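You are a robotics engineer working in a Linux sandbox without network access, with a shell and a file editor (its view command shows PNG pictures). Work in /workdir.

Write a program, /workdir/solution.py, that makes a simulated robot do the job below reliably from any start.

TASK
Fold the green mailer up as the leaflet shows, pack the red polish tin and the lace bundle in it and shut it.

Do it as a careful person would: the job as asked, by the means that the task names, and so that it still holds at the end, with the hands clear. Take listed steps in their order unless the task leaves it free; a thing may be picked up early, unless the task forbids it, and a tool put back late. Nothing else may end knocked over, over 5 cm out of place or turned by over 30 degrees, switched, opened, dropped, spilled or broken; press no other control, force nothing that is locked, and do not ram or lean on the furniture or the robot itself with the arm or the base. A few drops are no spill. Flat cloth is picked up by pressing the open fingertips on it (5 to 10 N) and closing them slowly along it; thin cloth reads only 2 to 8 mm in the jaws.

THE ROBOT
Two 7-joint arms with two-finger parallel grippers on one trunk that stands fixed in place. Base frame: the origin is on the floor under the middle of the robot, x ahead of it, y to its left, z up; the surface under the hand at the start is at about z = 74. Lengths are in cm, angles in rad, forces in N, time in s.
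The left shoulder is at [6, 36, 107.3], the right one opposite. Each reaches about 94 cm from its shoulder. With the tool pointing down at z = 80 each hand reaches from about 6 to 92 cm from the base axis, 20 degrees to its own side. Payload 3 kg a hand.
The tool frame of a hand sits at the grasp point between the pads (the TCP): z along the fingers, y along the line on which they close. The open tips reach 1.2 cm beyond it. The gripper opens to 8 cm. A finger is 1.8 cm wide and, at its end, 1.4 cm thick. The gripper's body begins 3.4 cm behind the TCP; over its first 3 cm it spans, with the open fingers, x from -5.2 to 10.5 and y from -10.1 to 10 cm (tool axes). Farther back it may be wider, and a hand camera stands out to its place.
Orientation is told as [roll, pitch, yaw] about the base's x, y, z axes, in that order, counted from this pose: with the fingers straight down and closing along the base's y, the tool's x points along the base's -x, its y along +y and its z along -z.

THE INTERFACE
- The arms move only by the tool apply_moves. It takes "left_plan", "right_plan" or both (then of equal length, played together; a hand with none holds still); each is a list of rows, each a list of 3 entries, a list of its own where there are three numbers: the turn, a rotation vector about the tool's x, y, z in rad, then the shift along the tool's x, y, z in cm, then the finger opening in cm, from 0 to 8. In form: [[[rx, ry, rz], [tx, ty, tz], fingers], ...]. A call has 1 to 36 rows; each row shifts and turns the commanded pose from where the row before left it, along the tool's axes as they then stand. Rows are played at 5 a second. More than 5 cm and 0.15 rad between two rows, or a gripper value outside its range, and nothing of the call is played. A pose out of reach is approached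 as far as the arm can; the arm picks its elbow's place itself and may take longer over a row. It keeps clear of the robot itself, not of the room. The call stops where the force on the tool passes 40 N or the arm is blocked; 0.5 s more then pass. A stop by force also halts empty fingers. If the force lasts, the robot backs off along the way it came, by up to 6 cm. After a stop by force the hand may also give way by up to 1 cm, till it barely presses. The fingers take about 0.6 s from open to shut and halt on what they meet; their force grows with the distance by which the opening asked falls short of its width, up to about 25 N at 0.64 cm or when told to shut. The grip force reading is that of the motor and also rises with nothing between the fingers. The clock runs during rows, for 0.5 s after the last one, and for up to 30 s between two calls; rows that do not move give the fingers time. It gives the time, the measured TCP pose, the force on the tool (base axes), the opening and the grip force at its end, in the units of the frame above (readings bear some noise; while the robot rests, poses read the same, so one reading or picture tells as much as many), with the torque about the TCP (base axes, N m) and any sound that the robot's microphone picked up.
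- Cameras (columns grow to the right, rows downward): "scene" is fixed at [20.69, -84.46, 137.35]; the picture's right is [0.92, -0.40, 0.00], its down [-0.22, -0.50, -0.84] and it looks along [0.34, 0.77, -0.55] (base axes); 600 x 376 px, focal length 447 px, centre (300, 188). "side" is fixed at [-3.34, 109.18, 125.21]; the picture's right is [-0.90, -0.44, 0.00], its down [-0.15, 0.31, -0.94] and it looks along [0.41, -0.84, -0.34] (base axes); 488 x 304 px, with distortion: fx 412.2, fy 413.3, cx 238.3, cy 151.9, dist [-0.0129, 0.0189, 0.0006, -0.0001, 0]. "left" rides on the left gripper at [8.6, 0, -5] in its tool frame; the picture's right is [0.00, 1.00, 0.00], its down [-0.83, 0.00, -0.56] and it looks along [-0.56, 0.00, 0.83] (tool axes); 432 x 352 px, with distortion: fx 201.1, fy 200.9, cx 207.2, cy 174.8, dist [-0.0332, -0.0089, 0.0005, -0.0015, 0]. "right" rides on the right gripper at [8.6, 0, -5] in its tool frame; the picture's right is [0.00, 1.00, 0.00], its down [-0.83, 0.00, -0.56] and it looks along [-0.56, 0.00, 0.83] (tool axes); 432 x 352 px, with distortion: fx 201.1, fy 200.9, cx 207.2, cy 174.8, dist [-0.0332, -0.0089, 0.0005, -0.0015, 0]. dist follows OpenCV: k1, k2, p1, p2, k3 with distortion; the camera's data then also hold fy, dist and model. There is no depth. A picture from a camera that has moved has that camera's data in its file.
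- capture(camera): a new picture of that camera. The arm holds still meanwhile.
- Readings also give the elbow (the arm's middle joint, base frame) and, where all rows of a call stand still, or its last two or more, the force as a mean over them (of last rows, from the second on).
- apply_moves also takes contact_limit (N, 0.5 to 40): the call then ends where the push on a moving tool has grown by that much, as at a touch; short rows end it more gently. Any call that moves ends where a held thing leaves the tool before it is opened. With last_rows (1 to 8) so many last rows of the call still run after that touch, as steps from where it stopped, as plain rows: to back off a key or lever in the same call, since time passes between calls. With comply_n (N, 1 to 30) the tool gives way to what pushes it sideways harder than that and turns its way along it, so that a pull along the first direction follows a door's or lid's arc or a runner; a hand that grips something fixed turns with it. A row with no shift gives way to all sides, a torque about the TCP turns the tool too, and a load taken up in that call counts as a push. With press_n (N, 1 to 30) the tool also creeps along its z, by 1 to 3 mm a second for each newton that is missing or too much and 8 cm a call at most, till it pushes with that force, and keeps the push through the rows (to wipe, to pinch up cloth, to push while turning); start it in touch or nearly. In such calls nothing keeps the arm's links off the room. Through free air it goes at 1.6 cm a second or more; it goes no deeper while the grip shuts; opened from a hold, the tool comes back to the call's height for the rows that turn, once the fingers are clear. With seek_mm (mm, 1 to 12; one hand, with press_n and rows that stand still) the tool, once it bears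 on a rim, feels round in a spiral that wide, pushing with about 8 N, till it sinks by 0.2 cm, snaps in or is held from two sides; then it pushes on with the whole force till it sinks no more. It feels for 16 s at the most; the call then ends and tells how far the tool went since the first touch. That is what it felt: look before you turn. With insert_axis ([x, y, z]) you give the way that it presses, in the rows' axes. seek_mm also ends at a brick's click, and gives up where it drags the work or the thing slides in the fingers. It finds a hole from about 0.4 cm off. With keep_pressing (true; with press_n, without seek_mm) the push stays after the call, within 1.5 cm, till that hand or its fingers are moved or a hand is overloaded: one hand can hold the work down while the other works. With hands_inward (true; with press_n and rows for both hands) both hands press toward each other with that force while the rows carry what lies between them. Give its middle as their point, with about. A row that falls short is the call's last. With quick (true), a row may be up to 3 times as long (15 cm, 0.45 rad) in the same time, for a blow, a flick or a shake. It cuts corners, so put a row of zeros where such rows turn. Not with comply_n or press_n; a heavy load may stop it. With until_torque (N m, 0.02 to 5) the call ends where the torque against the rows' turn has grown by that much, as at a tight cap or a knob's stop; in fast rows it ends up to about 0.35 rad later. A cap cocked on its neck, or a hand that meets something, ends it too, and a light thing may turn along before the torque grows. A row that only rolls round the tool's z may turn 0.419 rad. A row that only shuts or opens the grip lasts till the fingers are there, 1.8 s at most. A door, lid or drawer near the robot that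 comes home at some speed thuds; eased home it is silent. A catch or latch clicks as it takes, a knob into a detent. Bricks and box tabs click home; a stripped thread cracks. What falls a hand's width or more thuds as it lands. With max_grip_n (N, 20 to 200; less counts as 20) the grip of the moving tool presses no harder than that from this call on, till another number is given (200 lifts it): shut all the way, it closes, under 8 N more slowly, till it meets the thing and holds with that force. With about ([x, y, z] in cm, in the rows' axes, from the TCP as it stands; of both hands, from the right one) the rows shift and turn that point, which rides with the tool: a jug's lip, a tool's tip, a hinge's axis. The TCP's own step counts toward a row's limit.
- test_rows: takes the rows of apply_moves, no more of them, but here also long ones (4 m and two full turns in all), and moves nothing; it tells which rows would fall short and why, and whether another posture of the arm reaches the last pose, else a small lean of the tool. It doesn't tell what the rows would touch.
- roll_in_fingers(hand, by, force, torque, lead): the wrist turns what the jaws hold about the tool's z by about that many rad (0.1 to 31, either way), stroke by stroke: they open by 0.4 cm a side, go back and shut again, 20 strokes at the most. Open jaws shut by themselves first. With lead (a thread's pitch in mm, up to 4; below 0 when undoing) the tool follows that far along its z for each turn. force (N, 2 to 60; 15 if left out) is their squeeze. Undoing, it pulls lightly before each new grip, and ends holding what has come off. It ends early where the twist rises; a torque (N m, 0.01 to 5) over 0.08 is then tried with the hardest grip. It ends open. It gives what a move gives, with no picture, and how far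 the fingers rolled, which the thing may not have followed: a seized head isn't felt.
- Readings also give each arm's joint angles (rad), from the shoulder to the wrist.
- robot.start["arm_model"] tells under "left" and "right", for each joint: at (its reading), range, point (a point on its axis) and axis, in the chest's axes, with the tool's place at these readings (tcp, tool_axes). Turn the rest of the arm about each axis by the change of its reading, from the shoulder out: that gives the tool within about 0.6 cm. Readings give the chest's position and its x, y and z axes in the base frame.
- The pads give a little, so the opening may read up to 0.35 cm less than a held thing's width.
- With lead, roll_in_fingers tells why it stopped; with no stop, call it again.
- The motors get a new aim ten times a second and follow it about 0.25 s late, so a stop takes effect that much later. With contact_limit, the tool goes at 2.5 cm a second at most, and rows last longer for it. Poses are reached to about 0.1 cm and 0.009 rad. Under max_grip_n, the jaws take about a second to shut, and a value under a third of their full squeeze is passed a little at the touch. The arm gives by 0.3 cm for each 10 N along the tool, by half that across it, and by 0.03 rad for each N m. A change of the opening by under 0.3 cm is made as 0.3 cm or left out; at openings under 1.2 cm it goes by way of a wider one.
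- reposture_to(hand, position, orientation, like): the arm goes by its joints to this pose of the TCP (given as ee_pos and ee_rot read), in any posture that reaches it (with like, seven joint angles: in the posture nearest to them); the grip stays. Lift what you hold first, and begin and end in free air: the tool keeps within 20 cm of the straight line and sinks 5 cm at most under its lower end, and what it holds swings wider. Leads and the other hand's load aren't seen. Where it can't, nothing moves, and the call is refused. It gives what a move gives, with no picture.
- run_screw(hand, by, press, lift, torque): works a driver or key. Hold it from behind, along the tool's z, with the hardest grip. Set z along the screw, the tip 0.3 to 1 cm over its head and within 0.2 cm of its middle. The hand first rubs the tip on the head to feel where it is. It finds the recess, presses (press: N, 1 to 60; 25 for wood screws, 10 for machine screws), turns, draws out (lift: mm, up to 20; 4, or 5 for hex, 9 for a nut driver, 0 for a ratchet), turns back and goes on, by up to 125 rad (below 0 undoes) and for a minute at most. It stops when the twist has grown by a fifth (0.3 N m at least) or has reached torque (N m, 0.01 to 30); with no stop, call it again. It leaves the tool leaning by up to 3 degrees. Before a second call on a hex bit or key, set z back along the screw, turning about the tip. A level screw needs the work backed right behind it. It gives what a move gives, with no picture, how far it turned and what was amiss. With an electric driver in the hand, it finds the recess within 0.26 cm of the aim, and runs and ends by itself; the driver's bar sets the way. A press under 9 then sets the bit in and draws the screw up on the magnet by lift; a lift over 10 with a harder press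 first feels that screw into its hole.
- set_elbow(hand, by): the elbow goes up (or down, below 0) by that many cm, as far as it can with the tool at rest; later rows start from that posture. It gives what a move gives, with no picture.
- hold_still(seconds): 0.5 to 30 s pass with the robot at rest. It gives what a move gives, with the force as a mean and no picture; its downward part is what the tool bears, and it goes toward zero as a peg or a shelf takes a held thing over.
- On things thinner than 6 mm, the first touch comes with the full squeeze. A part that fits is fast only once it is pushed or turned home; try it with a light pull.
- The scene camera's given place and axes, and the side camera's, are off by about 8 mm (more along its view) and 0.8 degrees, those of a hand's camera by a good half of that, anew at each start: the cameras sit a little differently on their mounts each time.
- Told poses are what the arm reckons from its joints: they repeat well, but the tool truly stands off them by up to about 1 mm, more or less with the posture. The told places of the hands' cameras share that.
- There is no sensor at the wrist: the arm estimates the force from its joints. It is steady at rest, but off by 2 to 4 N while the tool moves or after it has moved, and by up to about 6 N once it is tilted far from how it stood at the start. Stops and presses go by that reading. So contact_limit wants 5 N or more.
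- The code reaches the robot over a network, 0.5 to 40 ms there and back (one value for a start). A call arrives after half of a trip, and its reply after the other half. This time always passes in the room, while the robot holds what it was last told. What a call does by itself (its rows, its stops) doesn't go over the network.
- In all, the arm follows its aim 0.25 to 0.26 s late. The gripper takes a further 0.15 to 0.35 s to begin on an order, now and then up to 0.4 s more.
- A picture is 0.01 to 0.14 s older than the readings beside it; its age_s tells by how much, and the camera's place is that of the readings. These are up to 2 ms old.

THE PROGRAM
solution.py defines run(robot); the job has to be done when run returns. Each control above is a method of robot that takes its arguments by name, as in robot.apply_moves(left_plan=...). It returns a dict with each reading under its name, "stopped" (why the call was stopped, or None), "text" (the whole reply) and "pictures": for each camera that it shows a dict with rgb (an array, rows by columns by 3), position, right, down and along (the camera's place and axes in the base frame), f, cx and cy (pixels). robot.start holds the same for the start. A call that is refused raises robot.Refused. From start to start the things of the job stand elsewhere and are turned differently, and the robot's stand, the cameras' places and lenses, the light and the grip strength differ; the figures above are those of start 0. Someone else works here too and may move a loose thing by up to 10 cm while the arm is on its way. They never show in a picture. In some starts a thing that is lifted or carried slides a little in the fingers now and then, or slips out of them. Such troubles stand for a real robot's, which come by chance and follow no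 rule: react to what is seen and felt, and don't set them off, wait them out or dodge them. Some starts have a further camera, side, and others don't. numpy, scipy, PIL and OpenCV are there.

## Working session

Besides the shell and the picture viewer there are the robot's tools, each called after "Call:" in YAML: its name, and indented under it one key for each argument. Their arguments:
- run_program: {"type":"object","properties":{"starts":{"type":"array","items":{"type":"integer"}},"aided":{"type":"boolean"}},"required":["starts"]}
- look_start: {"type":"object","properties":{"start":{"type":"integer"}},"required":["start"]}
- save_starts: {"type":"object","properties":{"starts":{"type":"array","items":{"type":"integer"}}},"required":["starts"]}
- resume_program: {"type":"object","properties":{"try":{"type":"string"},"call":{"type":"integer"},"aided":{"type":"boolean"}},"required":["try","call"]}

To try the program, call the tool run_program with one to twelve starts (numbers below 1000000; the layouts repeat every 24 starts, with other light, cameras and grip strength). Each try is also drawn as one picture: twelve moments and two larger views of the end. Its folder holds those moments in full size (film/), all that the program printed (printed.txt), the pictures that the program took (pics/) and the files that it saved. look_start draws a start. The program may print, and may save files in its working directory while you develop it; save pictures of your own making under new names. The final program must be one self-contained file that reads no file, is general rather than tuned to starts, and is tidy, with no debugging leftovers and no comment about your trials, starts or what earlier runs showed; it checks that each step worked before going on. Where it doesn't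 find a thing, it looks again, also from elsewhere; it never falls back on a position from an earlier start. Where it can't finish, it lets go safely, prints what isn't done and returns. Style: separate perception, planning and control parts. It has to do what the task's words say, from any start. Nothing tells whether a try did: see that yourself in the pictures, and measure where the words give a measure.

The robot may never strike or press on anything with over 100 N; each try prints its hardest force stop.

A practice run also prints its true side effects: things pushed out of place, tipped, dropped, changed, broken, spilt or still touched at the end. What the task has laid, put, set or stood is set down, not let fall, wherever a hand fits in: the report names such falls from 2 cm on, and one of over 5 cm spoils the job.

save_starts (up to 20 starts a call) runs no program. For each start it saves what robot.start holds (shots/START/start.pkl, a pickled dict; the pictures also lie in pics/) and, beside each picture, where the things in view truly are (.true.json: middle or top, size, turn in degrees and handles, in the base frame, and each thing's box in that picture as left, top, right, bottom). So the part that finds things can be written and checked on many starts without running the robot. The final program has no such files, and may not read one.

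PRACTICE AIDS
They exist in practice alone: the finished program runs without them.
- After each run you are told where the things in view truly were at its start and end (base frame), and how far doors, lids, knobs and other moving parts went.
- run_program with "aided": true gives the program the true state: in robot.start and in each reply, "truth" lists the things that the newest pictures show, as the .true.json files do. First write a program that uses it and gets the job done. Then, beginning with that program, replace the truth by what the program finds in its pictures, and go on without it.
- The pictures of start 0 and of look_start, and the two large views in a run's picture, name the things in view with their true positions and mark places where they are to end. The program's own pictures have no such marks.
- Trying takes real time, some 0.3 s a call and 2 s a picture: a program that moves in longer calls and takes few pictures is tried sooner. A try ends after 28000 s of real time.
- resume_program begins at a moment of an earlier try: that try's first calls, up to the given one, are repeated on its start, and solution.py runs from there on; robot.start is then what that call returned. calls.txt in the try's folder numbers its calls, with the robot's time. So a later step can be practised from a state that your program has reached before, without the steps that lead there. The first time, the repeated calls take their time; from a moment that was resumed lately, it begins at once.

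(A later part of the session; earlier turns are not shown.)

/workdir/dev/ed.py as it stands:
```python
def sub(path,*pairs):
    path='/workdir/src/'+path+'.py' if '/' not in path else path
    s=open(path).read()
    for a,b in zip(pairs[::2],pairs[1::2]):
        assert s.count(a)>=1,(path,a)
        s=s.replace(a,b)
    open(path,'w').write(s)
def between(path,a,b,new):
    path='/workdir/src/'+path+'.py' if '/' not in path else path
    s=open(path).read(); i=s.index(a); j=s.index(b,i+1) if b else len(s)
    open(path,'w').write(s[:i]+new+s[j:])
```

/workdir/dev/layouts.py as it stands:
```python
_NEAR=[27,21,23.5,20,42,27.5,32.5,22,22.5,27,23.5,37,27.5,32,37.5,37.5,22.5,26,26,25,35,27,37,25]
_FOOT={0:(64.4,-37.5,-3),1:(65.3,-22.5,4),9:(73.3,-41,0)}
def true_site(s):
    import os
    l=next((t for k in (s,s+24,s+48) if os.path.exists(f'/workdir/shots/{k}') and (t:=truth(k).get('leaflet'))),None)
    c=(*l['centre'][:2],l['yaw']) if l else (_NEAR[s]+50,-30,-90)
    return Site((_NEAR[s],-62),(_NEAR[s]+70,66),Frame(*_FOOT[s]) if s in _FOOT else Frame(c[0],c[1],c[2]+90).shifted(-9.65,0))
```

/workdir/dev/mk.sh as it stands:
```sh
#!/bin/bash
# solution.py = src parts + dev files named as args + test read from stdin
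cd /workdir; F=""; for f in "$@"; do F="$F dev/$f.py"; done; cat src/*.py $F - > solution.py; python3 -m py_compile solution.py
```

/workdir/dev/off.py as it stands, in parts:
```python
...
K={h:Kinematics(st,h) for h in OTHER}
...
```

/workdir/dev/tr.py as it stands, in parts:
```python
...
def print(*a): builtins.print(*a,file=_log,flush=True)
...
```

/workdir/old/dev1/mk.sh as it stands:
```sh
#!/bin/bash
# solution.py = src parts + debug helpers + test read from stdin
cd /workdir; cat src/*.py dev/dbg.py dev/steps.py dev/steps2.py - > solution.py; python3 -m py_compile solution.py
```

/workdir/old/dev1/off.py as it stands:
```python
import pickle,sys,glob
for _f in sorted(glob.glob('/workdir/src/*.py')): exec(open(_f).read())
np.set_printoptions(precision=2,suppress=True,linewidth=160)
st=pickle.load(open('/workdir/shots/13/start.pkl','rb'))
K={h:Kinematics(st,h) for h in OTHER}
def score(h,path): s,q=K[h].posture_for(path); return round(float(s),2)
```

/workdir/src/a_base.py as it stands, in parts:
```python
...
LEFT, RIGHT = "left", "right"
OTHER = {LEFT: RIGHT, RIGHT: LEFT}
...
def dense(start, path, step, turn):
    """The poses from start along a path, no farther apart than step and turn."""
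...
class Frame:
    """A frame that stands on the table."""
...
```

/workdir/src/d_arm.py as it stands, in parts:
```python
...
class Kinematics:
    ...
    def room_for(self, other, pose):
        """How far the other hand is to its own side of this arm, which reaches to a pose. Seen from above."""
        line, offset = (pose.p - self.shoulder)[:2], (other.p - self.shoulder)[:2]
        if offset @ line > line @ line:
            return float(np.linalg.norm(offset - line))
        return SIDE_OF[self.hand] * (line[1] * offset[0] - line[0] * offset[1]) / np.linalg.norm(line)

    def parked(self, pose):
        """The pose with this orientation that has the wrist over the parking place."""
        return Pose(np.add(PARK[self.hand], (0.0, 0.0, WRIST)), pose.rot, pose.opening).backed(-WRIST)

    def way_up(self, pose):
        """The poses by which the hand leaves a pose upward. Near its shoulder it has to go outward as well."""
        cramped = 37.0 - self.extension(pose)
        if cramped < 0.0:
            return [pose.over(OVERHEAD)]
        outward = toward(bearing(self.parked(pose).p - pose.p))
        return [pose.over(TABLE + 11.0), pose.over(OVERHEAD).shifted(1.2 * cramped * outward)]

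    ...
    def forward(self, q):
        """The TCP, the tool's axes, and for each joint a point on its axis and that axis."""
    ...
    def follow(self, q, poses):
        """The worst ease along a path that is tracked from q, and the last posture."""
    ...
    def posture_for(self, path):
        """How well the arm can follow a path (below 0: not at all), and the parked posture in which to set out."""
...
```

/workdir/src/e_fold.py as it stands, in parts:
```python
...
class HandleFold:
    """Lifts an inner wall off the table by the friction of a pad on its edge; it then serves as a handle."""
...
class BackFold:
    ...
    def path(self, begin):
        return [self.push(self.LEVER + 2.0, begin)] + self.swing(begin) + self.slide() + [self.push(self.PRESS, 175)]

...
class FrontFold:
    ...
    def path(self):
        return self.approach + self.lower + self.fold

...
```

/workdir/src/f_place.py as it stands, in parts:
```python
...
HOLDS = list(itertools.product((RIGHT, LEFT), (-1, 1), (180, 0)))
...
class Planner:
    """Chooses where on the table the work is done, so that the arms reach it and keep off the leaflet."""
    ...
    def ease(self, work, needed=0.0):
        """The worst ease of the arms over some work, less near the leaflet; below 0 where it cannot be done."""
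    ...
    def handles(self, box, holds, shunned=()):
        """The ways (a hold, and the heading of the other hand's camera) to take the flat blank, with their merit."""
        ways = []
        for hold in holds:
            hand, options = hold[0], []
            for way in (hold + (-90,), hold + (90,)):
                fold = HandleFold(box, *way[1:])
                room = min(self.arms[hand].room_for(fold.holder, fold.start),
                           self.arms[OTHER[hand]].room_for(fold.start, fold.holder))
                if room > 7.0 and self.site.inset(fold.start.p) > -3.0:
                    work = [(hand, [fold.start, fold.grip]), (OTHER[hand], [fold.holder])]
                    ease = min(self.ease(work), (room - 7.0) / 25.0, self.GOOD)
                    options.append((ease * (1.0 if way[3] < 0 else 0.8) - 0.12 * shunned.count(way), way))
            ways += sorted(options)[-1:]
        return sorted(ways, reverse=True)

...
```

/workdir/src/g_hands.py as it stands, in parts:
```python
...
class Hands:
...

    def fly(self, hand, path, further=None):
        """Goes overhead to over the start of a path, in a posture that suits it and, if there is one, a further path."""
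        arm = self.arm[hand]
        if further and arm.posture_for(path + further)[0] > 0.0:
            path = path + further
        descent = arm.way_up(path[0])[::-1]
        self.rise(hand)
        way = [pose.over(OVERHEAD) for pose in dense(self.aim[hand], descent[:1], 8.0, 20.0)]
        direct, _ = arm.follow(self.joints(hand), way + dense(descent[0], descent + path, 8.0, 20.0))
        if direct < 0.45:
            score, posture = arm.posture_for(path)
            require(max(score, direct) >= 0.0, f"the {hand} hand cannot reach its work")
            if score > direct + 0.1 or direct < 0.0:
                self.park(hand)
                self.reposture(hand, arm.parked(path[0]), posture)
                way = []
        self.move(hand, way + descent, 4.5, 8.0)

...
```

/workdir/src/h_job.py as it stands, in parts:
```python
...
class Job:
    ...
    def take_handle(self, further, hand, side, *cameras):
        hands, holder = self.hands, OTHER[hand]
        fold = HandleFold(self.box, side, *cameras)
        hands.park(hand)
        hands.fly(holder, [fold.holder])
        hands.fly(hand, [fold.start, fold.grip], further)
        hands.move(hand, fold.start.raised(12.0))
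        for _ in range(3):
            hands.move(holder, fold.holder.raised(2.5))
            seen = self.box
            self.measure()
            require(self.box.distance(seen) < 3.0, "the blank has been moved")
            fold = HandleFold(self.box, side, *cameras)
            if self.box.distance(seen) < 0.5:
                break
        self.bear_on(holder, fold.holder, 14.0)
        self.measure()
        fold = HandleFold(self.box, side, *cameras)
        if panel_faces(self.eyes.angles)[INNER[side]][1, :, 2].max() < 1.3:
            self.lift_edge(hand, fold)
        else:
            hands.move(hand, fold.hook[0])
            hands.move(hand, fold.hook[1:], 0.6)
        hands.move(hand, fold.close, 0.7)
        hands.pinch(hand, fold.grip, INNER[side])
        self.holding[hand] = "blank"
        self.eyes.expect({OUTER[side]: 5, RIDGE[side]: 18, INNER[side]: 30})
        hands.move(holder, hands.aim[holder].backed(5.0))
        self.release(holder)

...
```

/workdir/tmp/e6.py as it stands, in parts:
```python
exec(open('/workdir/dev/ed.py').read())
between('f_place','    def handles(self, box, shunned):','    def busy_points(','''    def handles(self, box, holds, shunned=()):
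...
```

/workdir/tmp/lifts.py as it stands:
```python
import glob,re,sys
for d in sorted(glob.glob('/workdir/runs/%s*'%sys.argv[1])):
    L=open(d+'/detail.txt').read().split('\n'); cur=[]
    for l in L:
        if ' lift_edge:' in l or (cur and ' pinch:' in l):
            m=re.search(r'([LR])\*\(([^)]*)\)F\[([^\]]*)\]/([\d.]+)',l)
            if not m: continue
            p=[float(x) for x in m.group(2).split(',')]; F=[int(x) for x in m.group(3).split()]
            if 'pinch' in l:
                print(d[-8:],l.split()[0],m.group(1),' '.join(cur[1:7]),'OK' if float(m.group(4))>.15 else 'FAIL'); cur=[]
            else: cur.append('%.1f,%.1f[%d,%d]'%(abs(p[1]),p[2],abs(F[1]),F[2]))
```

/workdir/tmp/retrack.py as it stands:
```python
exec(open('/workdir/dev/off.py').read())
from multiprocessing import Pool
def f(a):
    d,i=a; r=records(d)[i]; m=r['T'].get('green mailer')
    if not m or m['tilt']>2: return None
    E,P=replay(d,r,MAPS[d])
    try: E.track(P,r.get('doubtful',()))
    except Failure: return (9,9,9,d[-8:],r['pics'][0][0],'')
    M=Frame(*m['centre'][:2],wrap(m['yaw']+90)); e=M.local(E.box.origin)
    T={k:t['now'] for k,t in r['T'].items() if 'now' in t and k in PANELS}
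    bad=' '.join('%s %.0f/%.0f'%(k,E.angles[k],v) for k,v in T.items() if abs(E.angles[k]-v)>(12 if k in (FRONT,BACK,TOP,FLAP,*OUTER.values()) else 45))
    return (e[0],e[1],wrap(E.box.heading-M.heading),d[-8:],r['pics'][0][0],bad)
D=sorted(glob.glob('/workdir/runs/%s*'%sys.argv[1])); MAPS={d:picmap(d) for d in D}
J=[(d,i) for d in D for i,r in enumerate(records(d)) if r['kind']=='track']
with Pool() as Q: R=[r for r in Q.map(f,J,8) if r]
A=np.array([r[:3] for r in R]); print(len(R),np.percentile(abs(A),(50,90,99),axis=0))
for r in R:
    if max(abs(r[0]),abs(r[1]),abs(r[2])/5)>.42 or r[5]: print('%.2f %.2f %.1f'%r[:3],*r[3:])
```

```bash
cd /workdir && cat > tmp/h.py <<'E'
exec(open('/workdir/dev/off.py').read()); exec(open('/workdir/dev/layouts.py').read())
P=Planner(K,true_site(11)); box=Frame(62.7,10,-95)
for hold in HOLDS:
  for c in (-90,90):
    f=HandleFold(box,*hold[1:],c); h=hold[0]
    print(hold,c,'room %.1f %.1f'%(K[h].room_for(f.holder,f.start),K[OTHER[h]].room_for(f.start,f.holder)),'ease %.2f %.2f'%(P.ease([(h,[f.start,f.grip])]),P.ease([(OTHER[h],[f.holder])])),f.start.p[:2],f.holder.p[:2])
E
OMP_NUM_THREADS=1 python3 tmp/h.py
```

```text
('right', -1, 180) -90 room 23.1 7.4 ease -0.01 0.51 [43.02 11.72] [66.    9.71]
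('right', -1, 180) 90 room 26.1 8.0 ease -0.01 0.46 [43.02 11.72] [68.99  9.45]
('right', -1, 0) -90 room 23.1 7.4 ease 0.60 0.51 [43.02 11.72] [66.    9.71]
('right', -1, 0) 90 room 26.1 8.0 ease 0.60 0.46 [43.02 11.72] [68.99  9.45]
('right', 1, 180) -90 room 13.3 23.1 ease -0.47 0.71 [82.38  8.28] [59.4  10.29]
('right', 1, 180) 90 room 15.0 26.1 ease -0.47 0.72 [82.38  8.28] [56.41 10.55]
('right', 1, 0) -90 room 13.3 23.1 ease -0.32 0.71 [82.38  8.28] [59.4  10.29]
('right', 1, 0) 90 room 15.0 26.1 ease -0.32 0.72 [82.38  8.28] [56.41 10.55]
('left', -1, 180) -90 room 23.1 15.5 ease 0.57 -0.06 [43.02 11.72] [66.    9.71]
('left', -1, 180) 90 room 26.1 17.0 ease 0.57 -0.10 [43.02 11.72] [68.99  9.45]
('left', -1, 0) -90 room 23.1 15.5 ease -0.01 -0.06 [43.02 11.72] [66.    9.71]
('left', -1, 0) 90 room 26.1 17.0 ease -0.01 -0.10 [43.02 11.72] [68.99  9.45]
('left', 1, 180) -90 room 6.0 23.1 ease -0.11 0.53 [82.38  8.28] [59.4  10.29]
('left', 1, 180) 90 room 6.7 26.1 ease -0.11 0.57 [82.38  8.28] [56.41 10.55]
('left', 1, 0) -90 room 6.0 23.1 ease -0.32 0.53 [82.38  8.28] [59.4  10.29]
('left', 1, 0) 90 room 6.7 26.1 ease -0.32 0.57 [82.38  8.28] [56.41 10.55]
```

```bash
cd /workdir && cat > tmp/h.py <<'E'
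exec(open('/workdir/dev/off.py').read())
box=Frame(62.7,10,-95)
for c in (-90,90):
    f=HandleFold(box,-1,0,c); A=K[LEFT]; s,q=A.posture_for([f.holder]); w=A.way_up(f.holder)
    for goal in (w[0],f.holder):
        e,q=A.follow(q,dense(A.parked(f.holder) if goal is w[0] else w[0],[goal],8,20)); print(c,round(s,2),q,A.forward(q)[2][[3,5]].round().tolist())
E
OMP_NUM_THREADS=1 python3 tmp/h.py; awk '$1>=79 && $1<=90 || $1>=122 && $1<=129' runs/089_start35/calls.txt | cut -c1-70; awk '$1>=79 && $1<=89 || $1>=122 && $1<=129' runs/089_start35/detail.txt | cut -c1-50
```

```text
-90 0.51 [-0.39  0.94  1.25  1.34 -0.71  1.66 -2.43] [[34.0, 39.0, 124.0], [65.0, 16.0, 125.0]]
-90 0.51 [-0.32  1.26  0.99  1.43 -0.93  1.26 -2.39] [[38.0, 39.0, 113.0], [66.0, 16.0, 97.0]]
90 0.46 [ 0.17  0.67  0.31  1.18 -0.1   1.56  0.37] [[31.0, 29.0, 127.0], [67.0, 13.0, 125.0]]
90 0.46 [ 0.2   1.01  0.25  1.31 -0.16  1.09  0.37] [[36.0, 28.0, 117.0], [67.0, 13.0, 98.0]]
79 139.1 s apply_moves
80 140.2 s apply_moves
81 141.0 s apply_moves
82 141.7 s apply_moves
83 146.7 s reposture_to
84 149.2 s apply_moves
85 150.2 s apply_moves
86 155.5 s reposture_to
87 159.2 s apply_moves
88 160.7 s apply_moves
89 163.2 s apply_moves
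90 163.2 s capture
122 243.8 s apply_moves
123 245.8 s apply_moves
124 248.4 s reposture_to
125 250.9 s apply_moves
126 251.8 s apply_moves
127 253.2 s reposture_to
128 256.1 s apply_moves
129 256.1 s test_rows
79 rise:1373/park  box-0.2,0.1,0  
80 park:1381/set_aside  box-0.2,0.1,0  
81 park:1381/take_handle  box-0.2,0.1,0  
82 park:1381/fly  box-0.2,0.1,0  
83 reposture:1404/fly  box-0.2,0.1,0  
84 fly:1399/take_handle  box-0.1,0.1,0  
85 park:1381/fly  box-0.1,0.1,0  
86 reposture:1404/fly  box-0.1,0.1,0  
87 fly:1399/take_handle  box-0.1,0.1,0  
88 take_handle:1593/hold_handle R*(0.2,-19.7,14.2)
89 take_handle:1595/hold_handle L*(0.0,3.2,4.3)F[-
122 park:1381/take_handle  box-0.1,0.1,0  
123 park:1381/fly  box-0.1,0.1,0  
124 reposture:1404/fly  box-0.1,0.1,0  
125 fly:1399/take_handle  box-0.1,0.1,0  
126 park:1381/fly  box-0.1,0.1,0  
127 reposture:1404/fly  box-0.1,0.1,0  
128 fly:1399/take_handle  box-0.1,0.1,0  
```

```bash
cd /workdir && cat > tmp/e.py <<'E'
exec(open('/workdir/dev/ed.py').read())
sub('f_place','(room - 7.0) / 25.0, self.GOOD)','(room - 5.0) / 25.0, self.GOOD)','if room > 7.0 and','if room > 6.0 and','else 0.8) - 0.12','else 0.7) - 0.12')
sub('g_hands','''    def fly(self, hand, path, further=None):
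        """Goes overhead to over the start of a path, in a posture that suits it and, if there is one, a further path."""
''','''    def fly(self, hand, path, further=None, afresh=False):
        """Goes overhead to over the start of a path, in a posture that suits it and, if possible, a further path.

        The arm keeps its posture if that will do, unless it is to take the best one afresh.
        """
''','''        if direct < 0.45:''','''        if direct < 0.45 or afresh:''','''            if score > direct + 0.1 or direct < 0.0:''','''            if score > direct + (-0.3 if afresh else 0.1) and score >= 0.0 or direct < 0.0:''')
sub('g_hands','''            if score > direct + (-0.3 if afresh else 0.1) and score >= 0.0 or direct < 0.0:''','''            if score > (0.0 if afresh else direct + 0.1) or direct < 0.0:''')
sub('h_job','''        hands.fly(holder, [fold.holder])
        hands.fly(hand, [fold.start, fold.grip], further)''','''        hands.fly(holder, [fold.holder], afresh=True)
        hands.fly(hand, [fold.start, fold.grip], further)''')
E
python3 tmp/e.py; (OMP_NUM_THREADS=1 timeout 560 python3 -u tmp/plan.py 11 17 > tmp/plan.out 2>&1; sed 's/ st:.*cl:([^)]*)//; s/ ->.*//' tmp/plan.out); dev/mk.sh tr <<< "TRIES=4"
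```

```text
11 (63,10,-95) R-1/0/-90>(54,7,-28) R-1/180/-90> {55s}
17 (58,5,66) L1/0/-90>(51,-1,32) R-1/180/-90> {15s}
```

Call:
run_program:
  starts: [49,59,62,39,41,42,43,44,46,47,24,33]
  aided: true

```text
start 49: the program ran to its end; ended at 1062 s after 616 calls; force stops 2, the hardest at 45 N; side effects: none; picture: runs/090_start49/film.png
truly, at the start (base frame, cm): green mailer middle [36.1, 15.2, 74.1], turned -101.0 degrees; red polish tin middle [46.0, 44.6, 75.0], turned 148.0 degrees; green mailer inside top [36.5, 15.2, 74.3], turned -101.0 degrees; lace bundle middle [31.0, -27.7, 74.8], turned -114.0 degrees; green mailer left inner wall middle [39.8, 34.8, 74.1], turned to 0.0 degrees (shut 90.0, open 0.0); green mailer left wall top middle [39.1, 31.4, 74.1], turned to 0.0 degrees (shut 90.0, open 0.0); green mailer left outer wall middle [38.5, 28.0, 74.1], turned to -0.0 degrees (shut 90.0, open 0.0); green mailer left back ear middle [46.8, 25.4, 74.1], turned to 0.0 degrees (shut 90.0, open 0.0); green mailer right back ear middle [42.4, 1.8, 74.1], turned to 0.0 degrees (shut 90.0, open 0.0); green mailer right wall top middle [33.1, -1.0, 74.1], turned to 0.0 degrees (shut 90.0, open 0.0); green mailer right inner wall middle [32.4, -4.3, 74.1], turned to 0.0 degrees (shut 90.0, open 0.0); green mailer right outer wall middle [33.7, 2.5, 74.1], turned to -0.0 degrees (shut 90.0, open 0.0); green mailer left lid wing middle [55.3, 22.8, 74.1], turned to 0.0 degrees (shut 90.0, open 0.0); green mailer right lid wing middle [51.2, 1.2, 74.1], turned to 0.0 degrees (shut 90.0, open 0.0); green mailer left front ear middle [29.8, 28.6, 74.1], turned to -0.0 degrees (shut 90.0, open 0.0); green mailer right front ear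 middle [25.4, 5.0, 74.1], turned to -0.0 degrees (shut 90.0, open 0.0)
truly, at the end (base frame, cm): green mailer middle [46.8, -3.9, 74.1], turned -102.0 degrees; red polish tin middle [46.1, -0.4, 75.3], turned 136.0 degrees; green mailer inside top [47.2, -4.0, 74.3], turned -102.0 degrees; lace bundle middle [46.4, -6.8, 75.1], turned -163.0 degrees; green mailer right wall top middle [44.7, -13.2, 80.5], turned to 86.6 degrees (shut 90.0, open 0.0); green mailer right outer wall middle [44.6, -13.5, 77.3], turned to 89.6 degrees (shut 90.0, open 0.0); green mailer right back ear middle [47.7, -13.9, 77.1], turned to 89.5 degrees (shut 90.0, open 0.0); green mailer right lid wing middle [45.0, -12.3, 77.9], turned to 92.4 degrees (shut 90.0, open 0.0); green mailer right inner wall middle [44.8, -12.8, 77.4], turned to 92.8 degrees (shut 90.0, open 0.0); green mailer right front ear middle [41.6, -12.5, 77.2], turned to 89.5 degrees (shut 90.0, open 0.0); leaflet middle [75.2, -22.0, 87.3], turned -86.0 degrees
truly, parts that move: green mailer left inner wall turns from 90 (shut) to 0 (open) degrees: 0 at the start, -0.1 to 123.3 on the way, 91.9 at the end; green mailer left wall top turns from 90 (shut) to 0 (open) degrees: 0 at the start, -0.1 to 90.4 on the way, 87.4 at the end; green mailer left outer wall turns from 90 (shut) to 0 (open) degrees: -0 at the start, -1.6 to 90.5 on the way, 89.6 at the end; green mailer left back ear turns from 90 (shut) to 0 (open) degrees: 0 at the start, -59.1 to 151.8 on the way, 89.5 at the end; green mailer right back ear turns from 90 (shut) to 0 (open) degrees: 0 at the start, -59.1 to 165.4 on the way, 89.5 at the end; green mailer right wall top turns from 90 (shut) to 0 (open) degrees: 0 at the start, -0.4 to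 90 on the way, 86.6 at the end; green mailer right inner wall turns from 90 (shut) to 0 (open) degrees: 0 at the start, -0.1 to 129.5 on the way, 92.8 at the end; green mailer right outer wall turns from 90 (shut) to 0 (open) degrees: -0 at the start, -11.1 to 90.5 on the way, 89.6 at the end

start 59: the program ran to its end; ended at 1049 s after 592 calls; force stops 0; side effects: none; picture: runs/090_start59/film.png
truly, at the start (base frame, cm): green mailer middle [62.7, 10.0, 74.1], turned 175.0 degrees; red polish tin middle [46.9, 38.6, 75.0], turned -107.0 degrees; green mailer inside top [62.7, 9.6, 74.3], turned 175.0 degrees; lace bundle middle [63.5, -34.2, 74.8], turned 172.0 degrees; green mailer tuck flap middle [60.5, -15.7, 74.1], turned to -0.0 degrees (shut 90.0, open 0.0); green mailer lid middle [61.2, -7.4, 74.1], turned to -0.0 degrees (shut 90.0, open 0.0); green mailer right front ear middle [51.5, 19.6, 74.1], turned to -0.0 degrees (shut 90.0, open 0.0); green mailer right lid wing middle [50.2, -6.5, 74.1], turned to 0.0 degrees (shut 90.0, open 0.0); green mailer left lid wing middle [72.2, -8.4, 74.1], turned to 0.0 degrees (shut 90.0, open 0.0); leaflet middle [86.5, -22.2, 87.3], turned -96.0 degrees; green mailer front wall middle [63.5, 18.7, 74.1], turned to 0.0 degrees (shut 90.0, open 0.0); green mailer back wall middle [61.9, 1.2, 74.1], turned to -0.0 degrees (shut 90.0, open 0.0); green mailer right outer wall middle [49.8, 11.1, 74.1], turned to -0.0 degrees (shut 90.0, open 0.0); green mailer right wall top middle [46.3, 11.4, 74.1], turned to 0.0 degrees (shut 90.0, open 0.0); green mailer right inner wall middle [42.9, 11.7, 74.1], turned to 0.0 degrees (shut 90.0, open 0.0); green mailer right back ear middle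 [50.0, 2.4, 74.1], turned to 0.0 degrees (shut 90.0, open 0.0)
truly, at the end (base frame, cm): green mailer middle [50.1, 7.9, 74.1], turned -93.0 degrees; red polish tin middle [48.8, 11.6, 75.3], turned -111.0 degrees; green mailer inside top [50.5, 7.8, 74.3], turned -93.0 degrees; lace bundle middle [50.2, 5.0, 75.1], turned -153.0 degrees; green mailer left wall top middle [50.5, 17.4, 80.5], turned to 87.2 degrees (shut 90.0, open 0.0); green mailer left front ear middle [47.3, 17.5, 77.2], turned to 89.5 degrees (shut 90.0, open 0.0); green mailer left outer wall middle [50.5, 17.7, 77.3], turned to 89.6 degrees (shut 90.0, open 0.0); green mailer left lid wing middle [50.6, 16.4, 77.9], turned to 93.4 degrees (shut 90.0, open 0.0); green mailer left inner wall middle [50.5, 17.0, 77.4], turned to 92.2 degrees (shut 90.0, open 0.0); green mailer left back ear middle [53.6, 17.2, 77.1], turned to 89.5 degrees (shut 90.0, open 0.0)
truly, parts that move: green mailer tuck flap turns from 90 (shut) to 0 (open) degrees: -0 at the start, -0 to 106.1 on the way, 88.4 at the end; green mailer lid turns from 90 (shut) to 0 (open) degrees: -0 at the start, -0.9 to 91.3 on the way, 91.2 at the end; green mailer right front ear turns from 90 (shut) to 0 (open) degrees: -0 at the start, -0 to 163.7 on the way, 89.5 at the end; green mailer right lid wing turns from 90 (shut) to 0 (open) degrees: 0 at the start, 0 to 172 on the way, 93.7 at the end; green mailer left lid wing turns from 90 (shut) to 0 (open) degrees: 0 at the start, 0 to 172 on the way, 93.4 at the end; green mailer front wall turns from 90 (shut) to 0 (open) degrees: 0 at the start, 0 to 90.1 on the way, 89.2 at the end; green mailer back wall turns from 90 (shut) to 0 (open) degrees: -0 at the start, -0.4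 to 158.4 on the way, 91.2 at the end; green mailer right outer wall turns from 90 (shut) to 0 (open) degrees: -0 at the start, -10.6 to 90.5 on the way, 89.6 at the end

start 62: the program ran to its end; ended at 1107 s after 660 calls; force stops 1, the hardest at 40 N; side effects: none; picture: runs/090_start62/film.png
truly, at the start (base frame, cm): green mailer middle [51.5, 13.9, 74.1], turned -108.0 degrees; red polish tin middle [43.6, 38.0, 75.0], turned 64.0 degrees; green mailer inside top [51.9, 13.8, 74.3], turned -108.0 degrees; lace bundle middle [58.6, -27.9, 74.8], turned -2.0 degrees; green mailer right lid wing middle [64.6, -2.0, 74.1], turned to 0.0 degrees (shut 90.0, open 0.0); green mailer right back ear middle [55.9, -0.2, 74.1], turned to 0.0 degrees (shut 90.0, open 0.0); green mailer right inner wall middle [45.2, -5.0, 74.1], turned to 0.0 degrees (shut 90.0, open 0.0); green mailer right wall top middle [46.3, -1.7, 74.1], turned to 0.0 degrees (shut 90.0, open 0.0); green mailer left front ear middle [47.0, 28.0, 74.1], turned to -0.0 degrees (shut 90.0, open 0.0); green mailer right outer wall middle [47.4, 1.6, 74.1], turned to -0.0 degrees (shut 90.0, open 0.0); green mailer lid middle [68.0, 8.4, 74.1], turned to -0.0 degrees (shut 90.0, open 0.0); green mailer left outer wall middle [55.6, 26.3, 74.1], turned to -0.0 degrees (shut 90.0, open 0.0); green mailer left wall top middle [56.7, 29.6, 74.1], turned to 0.0 degrees (shut 90.0, open 0.0); green mailer tuck flap middle [75.9, 5.8, 74.1], turned to -0.0 degrees (shut 90.0, open 0.0); green mailer left inner wall middle [57.7, 32.8, 74.1], turned to 0.0 degrees (shut 90.0, open 0.0); green mailer front wall middle [43.1, 16.7, 74.1], turned to 0.0 degrees (shut 90.0,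 open 0.0)
truly, at the end (base frame, cm): green mailer middle [52.2, 16.9, 74.1], turned -92.0 degrees; red polish tin middle [51.1, 20.5, 75.3], turned 63.0 degrees; green mailer inside top [52.6, 16.9, 74.3], turned -92.0 degrees; lace bundle middle [52.5, 14.0, 75.1], turned 26.0 degrees; green mailer left wall top middle [52.5, 26.5, 80.5], turned to 86.7 degrees (shut 90.0, open 0.0); green mailer left front ear middle [49.3, 26.5, 77.2], turned to 89.5 degrees (shut 90.0, open 0.0); green mailer left outer wall middle [52.5, 26.8, 77.3], turned to 89.6 degrees (shut 90.0, open 0.0); green mailer left lid wing middle [52.6, 25.6, 77.9], turned to 91.2 degrees (shut 90.0, open 0.0); green mailer left inner wall middle [52.5, 26.1, 77.4], turned to 92.6 degrees (shut 90.0, open 0.0); green mailer left back ear middle [55.6, 26.3, 77.1], turned to 89.5 degrees (shut 90.0, open 0.0); green mailer lid middle [52.2, 16.9, 80.2], turned to 91.2 degrees (shut 90.0, open 0.0); green mailer front wall middle [46.5, 17.1, 77.3], turned to 89.2 degrees (shut 90.0, open 0.0); green mailer tuck flap middle [46.8, 17.1, 77.2], turned to 88.4 degrees (shut 90.0, open 0.0); green mailer back wall middle [57.8, 16.8, 77.3], turned to 91.2 degrees (shut 90.0, open 0.0)
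truly, parts that move: green mailer right lid wing turns from 90 (shut) to 0 (open) degrees: 0 at the start, 0 to 172 on the way, 91.4 at the end; green mailer right back ear turns from 90 (shut) to 0 (open) degrees: 0 at the start, -65.6 to 159.9 on the way, 89.5 at the end; green mailer right inner wall turns from 90 (shut) to 0 (open) degrees: 0 at the start, 0 to 132.6 on the way, 92.3 at the end; green mailer right wall top turns from 90 (shut) to 0 (open) degrees: 0 at the start, -0.2 to 90.5 on the way, 87 at the end; green mailer left front ear turns from 90 (shut) to 0 (open) degrees: -0 at the start, -0 to 165.3 on the way, 89.5 at the end; green mailer right outer wall turns from 90 (shut) to 0 (open) degrees: -0 at the start, -4.4 to 90.5 on the way, 89.6 at the end; green mailer lid turns from 90 (shut) to 0 (open) degrees: -0 at the start, -0.7 to 91.2 on the way, 91.2 at the end; green mailer left outer wall turns from 90 (shut) to 0 (open) degrees: -0 at the start, -2.1 to 90.4 on the way, 89.6 at the end

start 39: the program ran to its end; ended at 1146 s after 680 calls; force stops 0; side effects: none; picture: runs/090_start39/film.png
truly, at the start (base frame, cm): green mailer middle [60.6, -3.2, 74.1], turned -48.0 degrees; red polish tin middle [54.9, 27.0, 75.0], turned -177.0 degrees; green mailer inside top [60.9, -2.9, 74.3], turned -48.0 degrees; lace bundle middle [55.6, -26.7, 74.8], turned -2.0 degrees; green mailer left back ear middle [58.9, 11.5, 74.1], turned to 0.0 degrees (shut 90.0, open 0.0); green mailer left inner wall middle [47.2, 11.5, 74.1], turned to 0.0 degrees (shut 90.0, open 0.0); green mailer left lid wing middle [66.1, 16.7, 74.1], turned to 0.0 degrees (shut 90.0, open 0.0); green mailer left wall top middle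 [49.5, 9.0, 74.1], turned to 0.0 degrees (shut 90.0, open 0.0); green mailer right front ear middle [62.3, -17.9, 74.1], turned to -0.0 degrees (shut 90.0, open 0.0); green mailer left outer wall middle [51.9, 6.4, 74.1], turned to -0.0 degrees (shut 90.0, open 0.0); green mailer front wall middle [54.2, -9.1, 74.1], turned to 0.0 degrees (shut 90.0, open 0.0); green mailer lid middle [73.5, 8.6, 74.1], turned to -0.0 degrees (shut 90.0, open 0.0); green mailer right outer wall middle [69.4, -12.8, 74.1], turned to -0.0 degrees (shut 90.0, open 0.0); green mailer back wall middle [67.1, 2.8, 74.1], turned to -0.0 degrees (shut 90.0, open 0.0); green mailer left front ear middle [46.1, -0.2, 74.1], turned to -0.0 degrees (shut 90.0, open 0.0); green mailer right wall top middle [71.7, -15.4, 74.1], turned to 0.0 degrees (shut 90.0, open 0.0)
truly, at the end (base frame, cm): green mailer middle [53.1, 8.1, 74.1], turned -92.0 degrees; red polish tin middle [52.1, 11.7, 75.3], turned 136.0 degrees; green mailer inside top [53.5, 8.1, 74.3], turned -92.0 degrees; lace bundle middle [53.3, 5.3, 75.1], turned 29.0 degrees; green mailer left wall top middle [53.5, 17.7, 80.5], turned to 88.0 degrees (shut 90.0, open 0.0); green mailer left front ear middle [50.4, 17.8, 77.2], turned to 89.5 degrees (shut 90.0, open 0.0); green mailer left outer wall middle [53.5, 18.0, 77.3], turned to 89.6 degrees (shut 90.0, open 0.0); green mailer left lid wing middle [53.6, 16.6, 77.9], turned to 94.5 degrees (shut 90.0, open 0.0); green mailer left inner wall middle [53.5, 17.3, 77.4], turned to 91.4 degrees (shut 90.0, open 0.0); green mailer left back ear middle [56.6, 17.5, 77.1], turned to 89.5 degrees (shut 90.0, open 0.0)
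truly, parts that move: green mailer left back ear turns from 90 (shut) to 0 (open) degrees: 0 at the start, -56 to 151.9 on the way, 89.5 at the end; green mailer left inner wall turns from 90 (shut) to 0 (open) degrees: 0 at the start, 0 to 123.4 on the way, 91.4 at the end; green mailer left lid wing turns from 90 (shut) to 0 (open) degrees: 0 at the start, 0 to 172 on the way, 94.5 at the end; green mailer left wall top turns from 90 (shut) to 0 (open) degrees: 0 at the start, 0 to 90.9 on the way, 88 at the end; green mailer right front ear turns from 90 (shut) to 0 (open) degrees: -0 at the start, -0 to 167.8 on the way, 89.5 at the end; green mailer left outer wall turns from 90 (shut) to 0 (open) degrees: -0 at the start, -0.2 to 90.5 on the way, 89.6 at the end; green mailer front wall turns from 90 (shut) to 0 (open) degrees: 0 at the start, 0 to 89.9 on the way, 89.3 at the end; green mailer lid turns from 90 (shut) to 0 (open) degrees: -0 at the start, -0.7 to 91.5 on the way, 91.5 at the end

start 41: the program ran to its end; ended at 1173 s after 685 calls; force stops 0; side effects: none; picture: runs/090_start41/film.png
truly, at the start (base frame, cm): green mailer middle [58.5, 4.9, 74.1], turned -24.0 degrees; red polish tin middle [36.1, 23.4, 75.0], turned 109.0 degrees; green mailer inside top [58.7, 5.3, 74.3], turned -24.0 degrees; lace bundle middle [62.3, -19.7, 74.8], turned -25.0 degrees; green mailer left lid wing middle [55.4, 25.3, 74.1], turned to 0.0 degrees (shut 90.0, open 0.0); green mailer left back ear middle [51.0, 17.7, 74.1], turned to 0.0 degrees (shut 90.0, open 0.0); green mailer right front ear middle [66.0, -7.9, 74.1], turned to -0.0 degrees (shut 90.0, open 0.0); green mailer left inner wall middle [40.3, 12.9,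 74.1], turned to 0.0 degrees (shut 90.0, open 0.0); green mailer left wall top middle [43.4, 11.5, 74.1], turned to 0.0 degrees (shut 90.0, open 0.0); green mailer front wall middle [55.0, -3.1, 74.1], turned to 0.0 degrees (shut 90.0, open 0.0); green mailer left outer wall middle [46.6, 10.1, 74.1], turned to -0.0 degrees (shut 90.0, open 0.0); green mailer lid middle [65.5, 20.9, 74.1], turned to -0.0 degrees (shut 90.0, open 0.0); green mailer back wall middle [62.0, 13.0, 74.1], turned to -0.0 degrees (shut 90.0, open 0.0); green mailer right outer wall middle [70.4, -0.3, 74.1], turned to -0.0 degrees (shut 90.0, open 0.0); green mailer tuck flap middle [68.8, 28.4, 74.1], turned to -0.0 degrees (shut 90.0, open 0.0); green mailer right wall top middle [73.6, -1.7, 74.1], turned to 0.0 degrees (shut 90.0, open 0.0)
truly, at the end (base frame, cm): green mailer middle [49.8, 14.1, 74.1], turned -103.0 degrees; red polish tin middle [48.8, 18.2, 75.3], turned 52.0 degrees; green mailer inside top [50.2, 14.0, 74.3], turned -103.0 degrees; lace bundle middle [49.4, 11.3, 75.1], turned 16.0 degrees; green mailer left wall top middle [51.9, 23.4, 80.5], turned to 86.9 degrees (shut 90.0, open 0.0); green mailer left front ear middle [48.8, 24.1, 77.2], turned to 89.5 degrees (shut 90.0, open 0.0); green mailer left outer wall middle [52.0, 23.7, 77.3], turned to 89.6 degrees (shut 90.0, open 0.0); green mailer left lid wing middle [51.8, 22.5, 77.9], turned to 92.9 degrees (shut 90.0, open 0.0); green mailer left inner wall middle [51.8, 23.0, 77.4], turned to 92.4 degrees (shut 90.0, open 0.0); green mailer left back ear middle [54.9, 22.7, 77.1], turned to 89.5 degrees (shut 90.0, open 0.0); green mailer lid middle [49.9, 14.1, 80.2], turned to 91.5 degrees (shut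 90.0, open 0.0); green mailer front wall middle [44.3, 15.4, 77.3], turned to 89.4 degrees (shut 90.0, open 0.0); green mailer tuck flap middle [44.6, 15.3, 77.2], turned to 88.1 degrees (shut 90.0, open 0.0); green mailer back wall middle [55.3, 12.9, 77.3], turned to 90.9 degrees (shut 90.0, open 0.0)
truly, parts that move: green mailer left lid wing turns from 90 (shut) to 0 (open) degrees: 0 at the start, 0 to 172 on the way, 92.9 at the end; green mailer left back ear turns from 90 (shut) to 0 (open) degrees: 0 at the start, -63.7 to 155.7 on the way, 89.5 at the end; green mailer right front ear turns from 90 (shut) to 0 (open) degrees: -0 at the start, -1.4 to 164.3 on the way, 89.5 at the end; green mailer left inner wall turns from 90 (shut) to 0 (open) degrees: 0 at the start, 0 to 125.2 on the way, 92.4 at the end; green mailer left wall top turns from 90 (shut) to 0 (open) degrees: 0 at the start, 0 to 89.9 on the way, 86.9 at the end; green mailer front wall turns from 90 (shut) to 0 (open) degrees: 0 at the start, 0 to 90.2 on the way, 89.4 at the end; green mailer left outer wall turns from 90 (shut) to 0 (open) degrees: -0 at the start, -4.2 to 90.5 on the way, 89.6 at the end; green mailer lid turns from 90 (shut) to 0 (open) degrees: -0 at the start, -1.1 to 91.5 on the way, 91.5 at the end

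start 42: the program ran to its end; ended at 978 s after 575 calls; force stops 0; side effects: none; picture: runs/090_start42/film.png
truly, at the start (base frame, cm): green mailer middle [43.8, -13.4, 74.1], turned -98.0 degrees; red polish tin middle [66.3, 5.8, 75.0], turned -22.0 degrees; green mailer inside top [44.2, -13.4, 74.3], turned -98.0 degrees; lace bundle middle [37.0, -40.6, 74.8], turned 150.0 degrees; green mailer left back ear middle [54.1, -2.7, 74.1], turned to 0.0 degrees (shut 90.0, open 0.0); green mailer left lid wing middle [62.7, -5.0, 74.1], turned to 0.0 degrees (shut 90.0, open 0.0); green mailer left wall top middle [46.1, 2.9, 74.1], turned to 0.0 degrees (shut 90.0, open 0.0); green mailer left inner wall middle [46.6, 6.3, 74.1], turned to 0.0 degrees (shut 90.0, open 0.0); green mailer left outer wall middle [45.6, -0.5, 74.1], turned to -0.0 degrees (shut 90.0, open 0.0); green mailer right inner wall middle [40.9, -33.1, 74.1], turned to 0.0 degrees (shut 90.0, open 0.0); green mailer right wall top middle [41.4, -29.7, 74.1], turned to 0.0 degrees (shut 90.0, open 0.0); green mailer right back ear middle [50.6, -26.5, 74.1], turned to 0.0 degrees (shut 90.0, open 0.0); green mailer back wall middle [52.5, -14.6, 74.1], turned to -0.0 degrees (shut 90.0, open 0.0); green mailer lid middle [61.0, -15.9, 74.1], turned to -0.0 degrees (shut 90.0, open 0.0); green mailer right outer wall middle [41.9, -26.2, 74.1], turned to -0.0 degrees (shut 90.0, open 0.0); green mailer right lid wing middle [59.5, -26.8, 74.1], turned to 0.0 degrees (shut 90.0, open 0.0)
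truly, at the end (base frame, cm): green mailer middle [52.9, 11.0, 74.1], turned -83.0 degrees; red polish tin middle [51.2, 14.3, 75.3], turned -59.0 degrees; green mailer inside top [53.3, 11.1, 74.3], turned -83.0 degrees; lace bundle middle [53.6, 8.0, 75.1], turned 37.0 degrees; green mailer left wall top middle [51.7, 20.5, 80.5], turned to 87.6 degrees (shut 90.0, open 0.0); green mailer left outer wall middle [51.6, 20.8, 77.3], turned to 89.6 degrees (shut 90.0, open 0.0); green mailer left front ear middle [48.5, 20.0, 77.2], turned to 89.5 degrees (shut 90.0, open 0.0); green mailer left lid wing middle [51.9, 19.6, 77.9], turned to 92.4 degrees (shut 90.0, open 0.0); green mailer left inner wall middle [51.7, 20.1, 77.4], turned to 91.7 degrees (shut 90.0, open 0.0); green mailer left back ear middle [54.7, 20.8, 77.1], turned to 89.5 degrees (shut 90.0, open 0.0); green mailer lid middle [52.9, 11.0, 80.2], turned to 91.4 degrees (shut 90.0, open 0.0)
truly, parts that move: green mailer left back ear turns from 90 (shut) to 0 (open) degrees: 0 at the start, -63.9 to 155.4 on the way, 89.5 at the end; green mailer left lid wing turns from 90 (shut) to 0 (open) degrees: 0 at the start, 0 to 172 on the way, 92.4 at the end; green mailer left wall top turns from 90 (shut) to 0 (open) degrees: 0 at the start, -0.2 to 90.2 on the way, 87.6 at the end; green mailer left inner wall turns from 90 (shut) to 0 (open) degrees: 0 at the start, -0.2 to 123.7 on the way, 91.7 at the end; green mailer left outer wall turns from 90 (shut) to 0 (open) degrees: -0 at the start, -1.8 to 90.5 on the way, 89.6 at the end; green mailer right inner wall turns from 90 (shut) to 0 (open) degrees: 0 at the start, 0 to 133.1 on the way, 93.2 at the end; green mailer right wall top turns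 from 90 (shut) to 0 (open) degrees: 0 at the start, -0.8 to 89.6 on the way, 86.2 at the end; green mailer right back ear turns from 90 (shut) to 0 (open) degrees: 0 at the start, -63.9 to 163.5 on the way, 89.5 at the end

start 43: the program ran to its end; ended at 495 s after 305 calls; force stops 5, the hardest at 75 N; side effects: none; picture: runs/090_start43/film.png
truly, at the start (base frame, cm): green mailer middle [45.0, -11.1, 74.1], turned 31.0 degrees; red polish tin middle [44.2, 27.6, 75.0], turned -130.0 degrees; green mailer inside top [44.8, -10.7, 74.3], turned 31.0 degrees; lace bundle middle [53.5, -33.6, 74.8], turned -28.0 degrees; green mailer right lid wing middle [45.5, 9.6, 74.1], turned to 0.0 degrees (shut 90.0, open 0.0); green mailer right back ear middle [50.9, 2.6, 74.1], turned to 0.0 degrees (shut 90.0, open 0.0); green mailer front wall middle [49.5, -18.6, 74.1], turned to 0.0 degrees (shut 90.0, open 0.0); green mailer left front ear middle [39.2, -24.7, 74.1], turned to -0.0 degrees (shut 90.0, open 0.0); green mailer lid middle [36.0, 3.9, 74.1], turned to -0.0 degrees (shut 90.0, open 0.0); green mailer back wall middle [40.5, -3.5, 74.1], turned to -0.0 degrees (shut 90.0, open 0.0); green mailer right outer wall middle [56.2, -4.4, 74.1], turned to -0.0 degrees (shut 90.0, open 0.0); green mailer right wall top middle [59.2, -2.6, 74.1], turned to 0.0 degrees (shut 90.0, open 0.0); green mailer right inner wall middle [62.1, -0.8, 74.1], turned to 0.0 degrees (shut 90.0, open 0.0); green mailer tuck flap middle [31.8, 11.0, 74.1], turned to -0.0 degrees (shut 90.0, open 0.0); green mailer right front ear middle [59.8, -12.3, 74.1], turned to -0.0 degrees (shut 90.0, open 0.0); leaflet middle [79.2, -44.9, 87.3],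 turned -108.0 degrees
truly, at the end (base frame, cm): green mailer middle [45.3, 6.9, 74.1], turned -58.0 degrees; red polish tin middle [42.9, 47.8, 75.0], turned -134.0 degrees; green mailer inside top [45.6, 7.1, 74.3], turned -58.0 degrees; lace bundle middle [53.5, -33.6, 74.8], turned -28.0 degrees; green mailer left lid wing middle [43.7, 18.9, 86.0], turned to 0.2 degrees (shut 90.0, open 0.0); green mailer tuck flap middle [49.1, 9.3, 94.2], turned to 1.0 degrees (shut 90.0, open 0.0); green mailer left back ear middle [45.0, 20.4, 77.2], turned to -33.5 degrees (shut 90.0, open 0.0); green mailer lid middle [49.6, 9.6, 85.9], turned to 1.5 degrees (shut 90.0, open 0.0); green mailer left inner wall middle [34.7, 23.7, 74.2], turned to 0.1 degrees (shut 90.0, open 0.0); green mailer right lid wing middle [55.5, 0.3, 86.0], turned to 0.3 degrees (shut 90.0, open 0.0); green mailer left wall top middle [36.5, 20.8, 74.2], turned to 0.1 degrees (shut 90.0, open 0.0); green mailer left outer wall middle [38.4, 17.9, 74.2], turned to 0.1 degrees (shut 90.0, open 0.0)
truly, parts that move: green mailer right lid wing turns from 90 (shut) to 0 (open) degrees: 0 at the start, 0 to 0.3 on the way, 0.3 at the end; green mailer right back ear turns from 90 (shut) to 0 (open) degrees: 0 at the start, -66.9 to 0.4 on the way, -33.5 at the end; green mailer front wall turns from 90 (shut) to 0 (open) degrees: 0 at the start, 0 to 58.5 on the way, 50.1 at the end; green mailer left front ear turns from 90 (shut) to 0 (open) degrees: -0 at the start, -0 to 0.4 on the way, 0.4 at the end; green mailer lid turns from 90 (shut) to 0 (open) degrees: -0 at the start, -0.2 to 10.2 on the way, 1.5 at the end; green mailer back wall turns from 90 (shut) to 0 (open) degrees: -0 at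 the start, -0.4 to 160.5 on the way, 92 at the end; green mailer right outer wall turns from 90 (shut) to 0 (open) degrees: -0 at the start, -0 to 19 on the way, 2.5 at the end; green mailer right wall top turns from 90 (shut) to 0 (open) degrees: 0 at the start, -1.4 to 17 on the way, 2.5 at the end

start 44: the program ran to its end; ended at 1157 s after 664 calls; force stops 2, the hardest at 40 N; side effects: none; picture: runs/090_start44/film.png
truly, at the start (base frame, cm): green mailer middle [52.4, -9.2, 74.1], turned 29.0 degrees; red polish tin middle [65.8, 25.8, 75.0], turned -42.0 degrees; green mailer inside top [52.2, -8.8, 74.3], turned 29.0 degrees; lace bundle middle [55.7, -30.8, 74.8], turned 176.0 degrees; green mailer right lid wing middle [53.5, 11.5, 74.1], turned to 0.0 degrees (shut 90.0, open 0.0); green mailer right back ear middle [58.7, 4.2, 74.1], turned to 0.0 degrees (shut 90.0, open 0.0); green mailer left front ear middle [46.1, -22.6, 74.1], turned to -0.0 degrees (shut 90.0, open 0.0); green mailer front wall middle [56.6, -16.9, 74.1], turned to 0.0 degrees (shut 90.0, open 0.0); green mailer right inner wall middle [69.8, 0.5, 74.1], turned to 0.0 degrees (shut 90.0, open 0.0); green mailer right wall top middle [66.8, -1.2, 74.1], turned to 0.0 degrees (shut 90.0, open 0.0); green mailer right outer wall middle [63.7, -2.9, 74.1], turned to -0.0 degrees (shut 90.0, open 0.0); green mailer lid middle [43.9, 6.1, 74.1], turned to -0.0 degrees (shut 90.0, open 0.0); green mailer back wall middle [48.1, -1.5, 74.1], turned to -0.0 degrees (shut 90.0, open 0.0); green mailer left outer wall middle [41.0, -15.5, 74.1], turned to -0.0 degrees (shut 90.0, open 0.0); green mailer tuck flap middle [39.9, 13.3, 74.1], turned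 to -0.0 degrees (shut 90.0, open 0.0); green mailer left wall top middle [37.9, -17.2, 74.1], turned to -0.0 degrees (shut 90.0, open 0.0)
truly, at the end (base frame, cm): green mailer middle [53.0, 7.9, 74.1], turned -82.0 degrees; red polish tin middle [50.7, 11.0, 75.3], turned -78.0 degrees; green mailer inside top [53.4, 7.9, 74.3], turned -82.0 degrees; lace bundle middle [53.6, 5.0, 75.1], turned -143.0 degrees; green mailer left wall top middle [51.6, 17.3, 80.5], turned to 87.1 degrees (shut 90.0, open 0.0); green mailer left outer wall middle [51.6, 17.6, 77.3], turned to 89.6 degrees (shut 90.0, open 0.0); green mailer left front ear middle [48.5, 16.8, 77.2], turned to 89.5 degrees (shut 90.0, open 0.0); green mailer left lid wing middle [51.9, 16.3, 77.9], turned to 93.9 degrees (shut 90.0, open 0.0); green mailer left inner wall middle [51.7, 16.9, 77.4], turned to 92.3 degrees (shut 90.0, open 0.0); green mailer left back ear middle [54.7, 17.7, 77.1], turned to 89.5 degrees (shut 90.0, open 0.0)
truly, parts that move: green mailer right lid wing turns from 90 (shut) to 0 (open) degrees: 0 at the start, 0 to 172 on the way, 93.9 at the end; green mailer right back ear turns from 90 (shut) to 0 (open) degrees: 0 at the start, -58.8 to 158.6 on the way, 89.5 at the end; green mailer left front ear turns from 90 (shut) to 0 (open) degrees: -0 at the start, -0 to 161.7 on the way, 89.5 at the end; green mailer front wall turns from 90 (shut) to 0 (open) degrees: 0 at the start, 0 to 90 on the way, 89.2 at the end; green mailer right inner wall turns from 90 (shut) to 0 (open) degrees: 0 at the start, 0 to 131.3 on the way, 93 at the end; green mailer right wall top turns from 90 (shut) to 0 (open) degrees: 0 at the start, -0.1 to 89.8 on the way, 86.3 at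 the end; green mailer right outer wall turns from 90 (shut) to 0 (open) degrees: -0 at the start, -7.4 to 90.5 on the way, 89.6 at the end; green mailer lid turns from 90 (shut) to 0 (open) degrees: -0 at the start, -0.9 to 91.3 on the way, 91.2 at the end

start 46: the program ran to its end; ended at 1024 s after 591 calls; force stops 0; side effects: none; picture: runs/090_start46/film.png
truly, at the start (base frame, cm): green mailer middle [54.4, 1.3, 74.1], turned -83.0 degrees; red polish tin middle [65.2, 25.1, 75.0], turned 38.0 degrees; green mailer inside top [54.8, 1.4, 74.3], turned -83.0 degrees; lace bundle middle [53.3, -37.0, 74.8], turned -75.0 degrees; green mailer left inner wall middle [51.9, 21.1, 74.1], turned to 0.0 degrees (shut 90.0, open 0.0); green mailer left wall top middle [52.3, 17.7, 74.1], turned to 0.0 degrees (shut 90.0, open 0.0); green mailer left outer wall middle [52.8, 14.2, 74.1], turned to -0.0 degrees (shut 90.0, open 0.0); green mailer left front ear middle [44.3, 12.2, 74.1], turned to -0.0 degrees (shut 90.0, open 0.0); green mailer right inner wall middle [56.8, -18.5, 74.1], turned to 0.0 degrees (shut 90.0, open 0.0); green mailer left back ear middle [61.5, 14.3, 74.1], turned to 0.0 degrees (shut 90.0, open 0.0); green mailer right wall top middle [56.4, -15.1, 74.1], turned to 0.0 degrees (shut 90.0, open 0.0); green mailer right outer wall middle [56.0, -11.6, 74.1], turned to -0.0 degrees (shut 90.0, open 0.0); green mailer right front ear middle [47.2, -11.7, 74.1], turned to -0.0 degrees (shut 90.0, open 0.0); green mailer front wall middle [45.7, 0.2, 74.1], turned to 0.0 degrees (shut 90.0, open 0.0); green mailer left lid wing middle [70.4, 14.4, 74.1], turned to 0.0 degrees (shut 90.0, open 0.0); green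 mailer back wall middle [63.1, 2.4, 74.1], turned to -0.0 degrees (shut 90.0, open 0.0)
truly, at the end (base frame, cm): green mailer middle [49.1, 2.0, 74.1], turned -98.0 degrees; red polish tin middle [48.2, 5.4, 75.3], turned -14.0 degrees; green mailer inside top [49.5, 1.9, 74.3], turned -98.0 degrees; lace bundle middle [48.7, -1.1, 75.1], turned 22.0 degrees; green mailer left wall top middle [50.4, 11.4, 80.5], turned to 87.2 degrees (shut 90.0, open 0.0); green mailer right wall top middle [47.9, -7.5, 80.5], turned to 86.1 degrees (shut 90.0, open 0.0); green mailer left front ear middle [47.2, 11.8, 77.2], turned to 89.5 degrees (shut 90.0, open 0.0); green mailer left outer wall middle [50.4, 11.7, 77.3], turned to 89.6 degrees (shut 90.0, open 0.0)
truly, parts that move: green mailer left inner wall turns from 90 (shut) to 0 (open) degrees: 0 at the start, -0.1 to 123.1 on the way, 92.2 at the end; green mailer left wall top turns from 90 (shut) to 0 (open) degrees: 0 at the start, 0 to 90.1 on the way, 87.2 at the end; green mailer left outer wall turns from 90 (shut) to 0 (open) degrees: -0 at the start, -1.6 to 90.5 on the way, 89.6 at the end; green mailer left front ear turns from 90 (shut) to 0 (open) degrees: -0 at the start, -0 to 162.1 on the way, 89.5 at the end; green mailer right inner wall turns from 90 (shut) to 0 (open) degrees: 0 at the start, 0 to 129.9 on the way, 93.3 at the end; green mailer left back ear turns from 90 (shut) to 0 (open) degrees: 0 at the start, -58.3 to 154 on the way, 89.5 at the end; green mailer right wall top turns from 90 (shut) to 0 (open) degrees: 0 at the start, -0.2 to 89.7 on the way, 86.1 at the end; green mailer right outer wall turns from 90 (shut) to 0 (open) degrees: -0 at the start, -10.6 to 90.5 on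 the way, 89.6 at the end

start 47: the program ran to its end; ended at 975 s after 576 calls; force stops 1, the hardest at 41 N; side effects: none; picture: runs/090_start47/film.png
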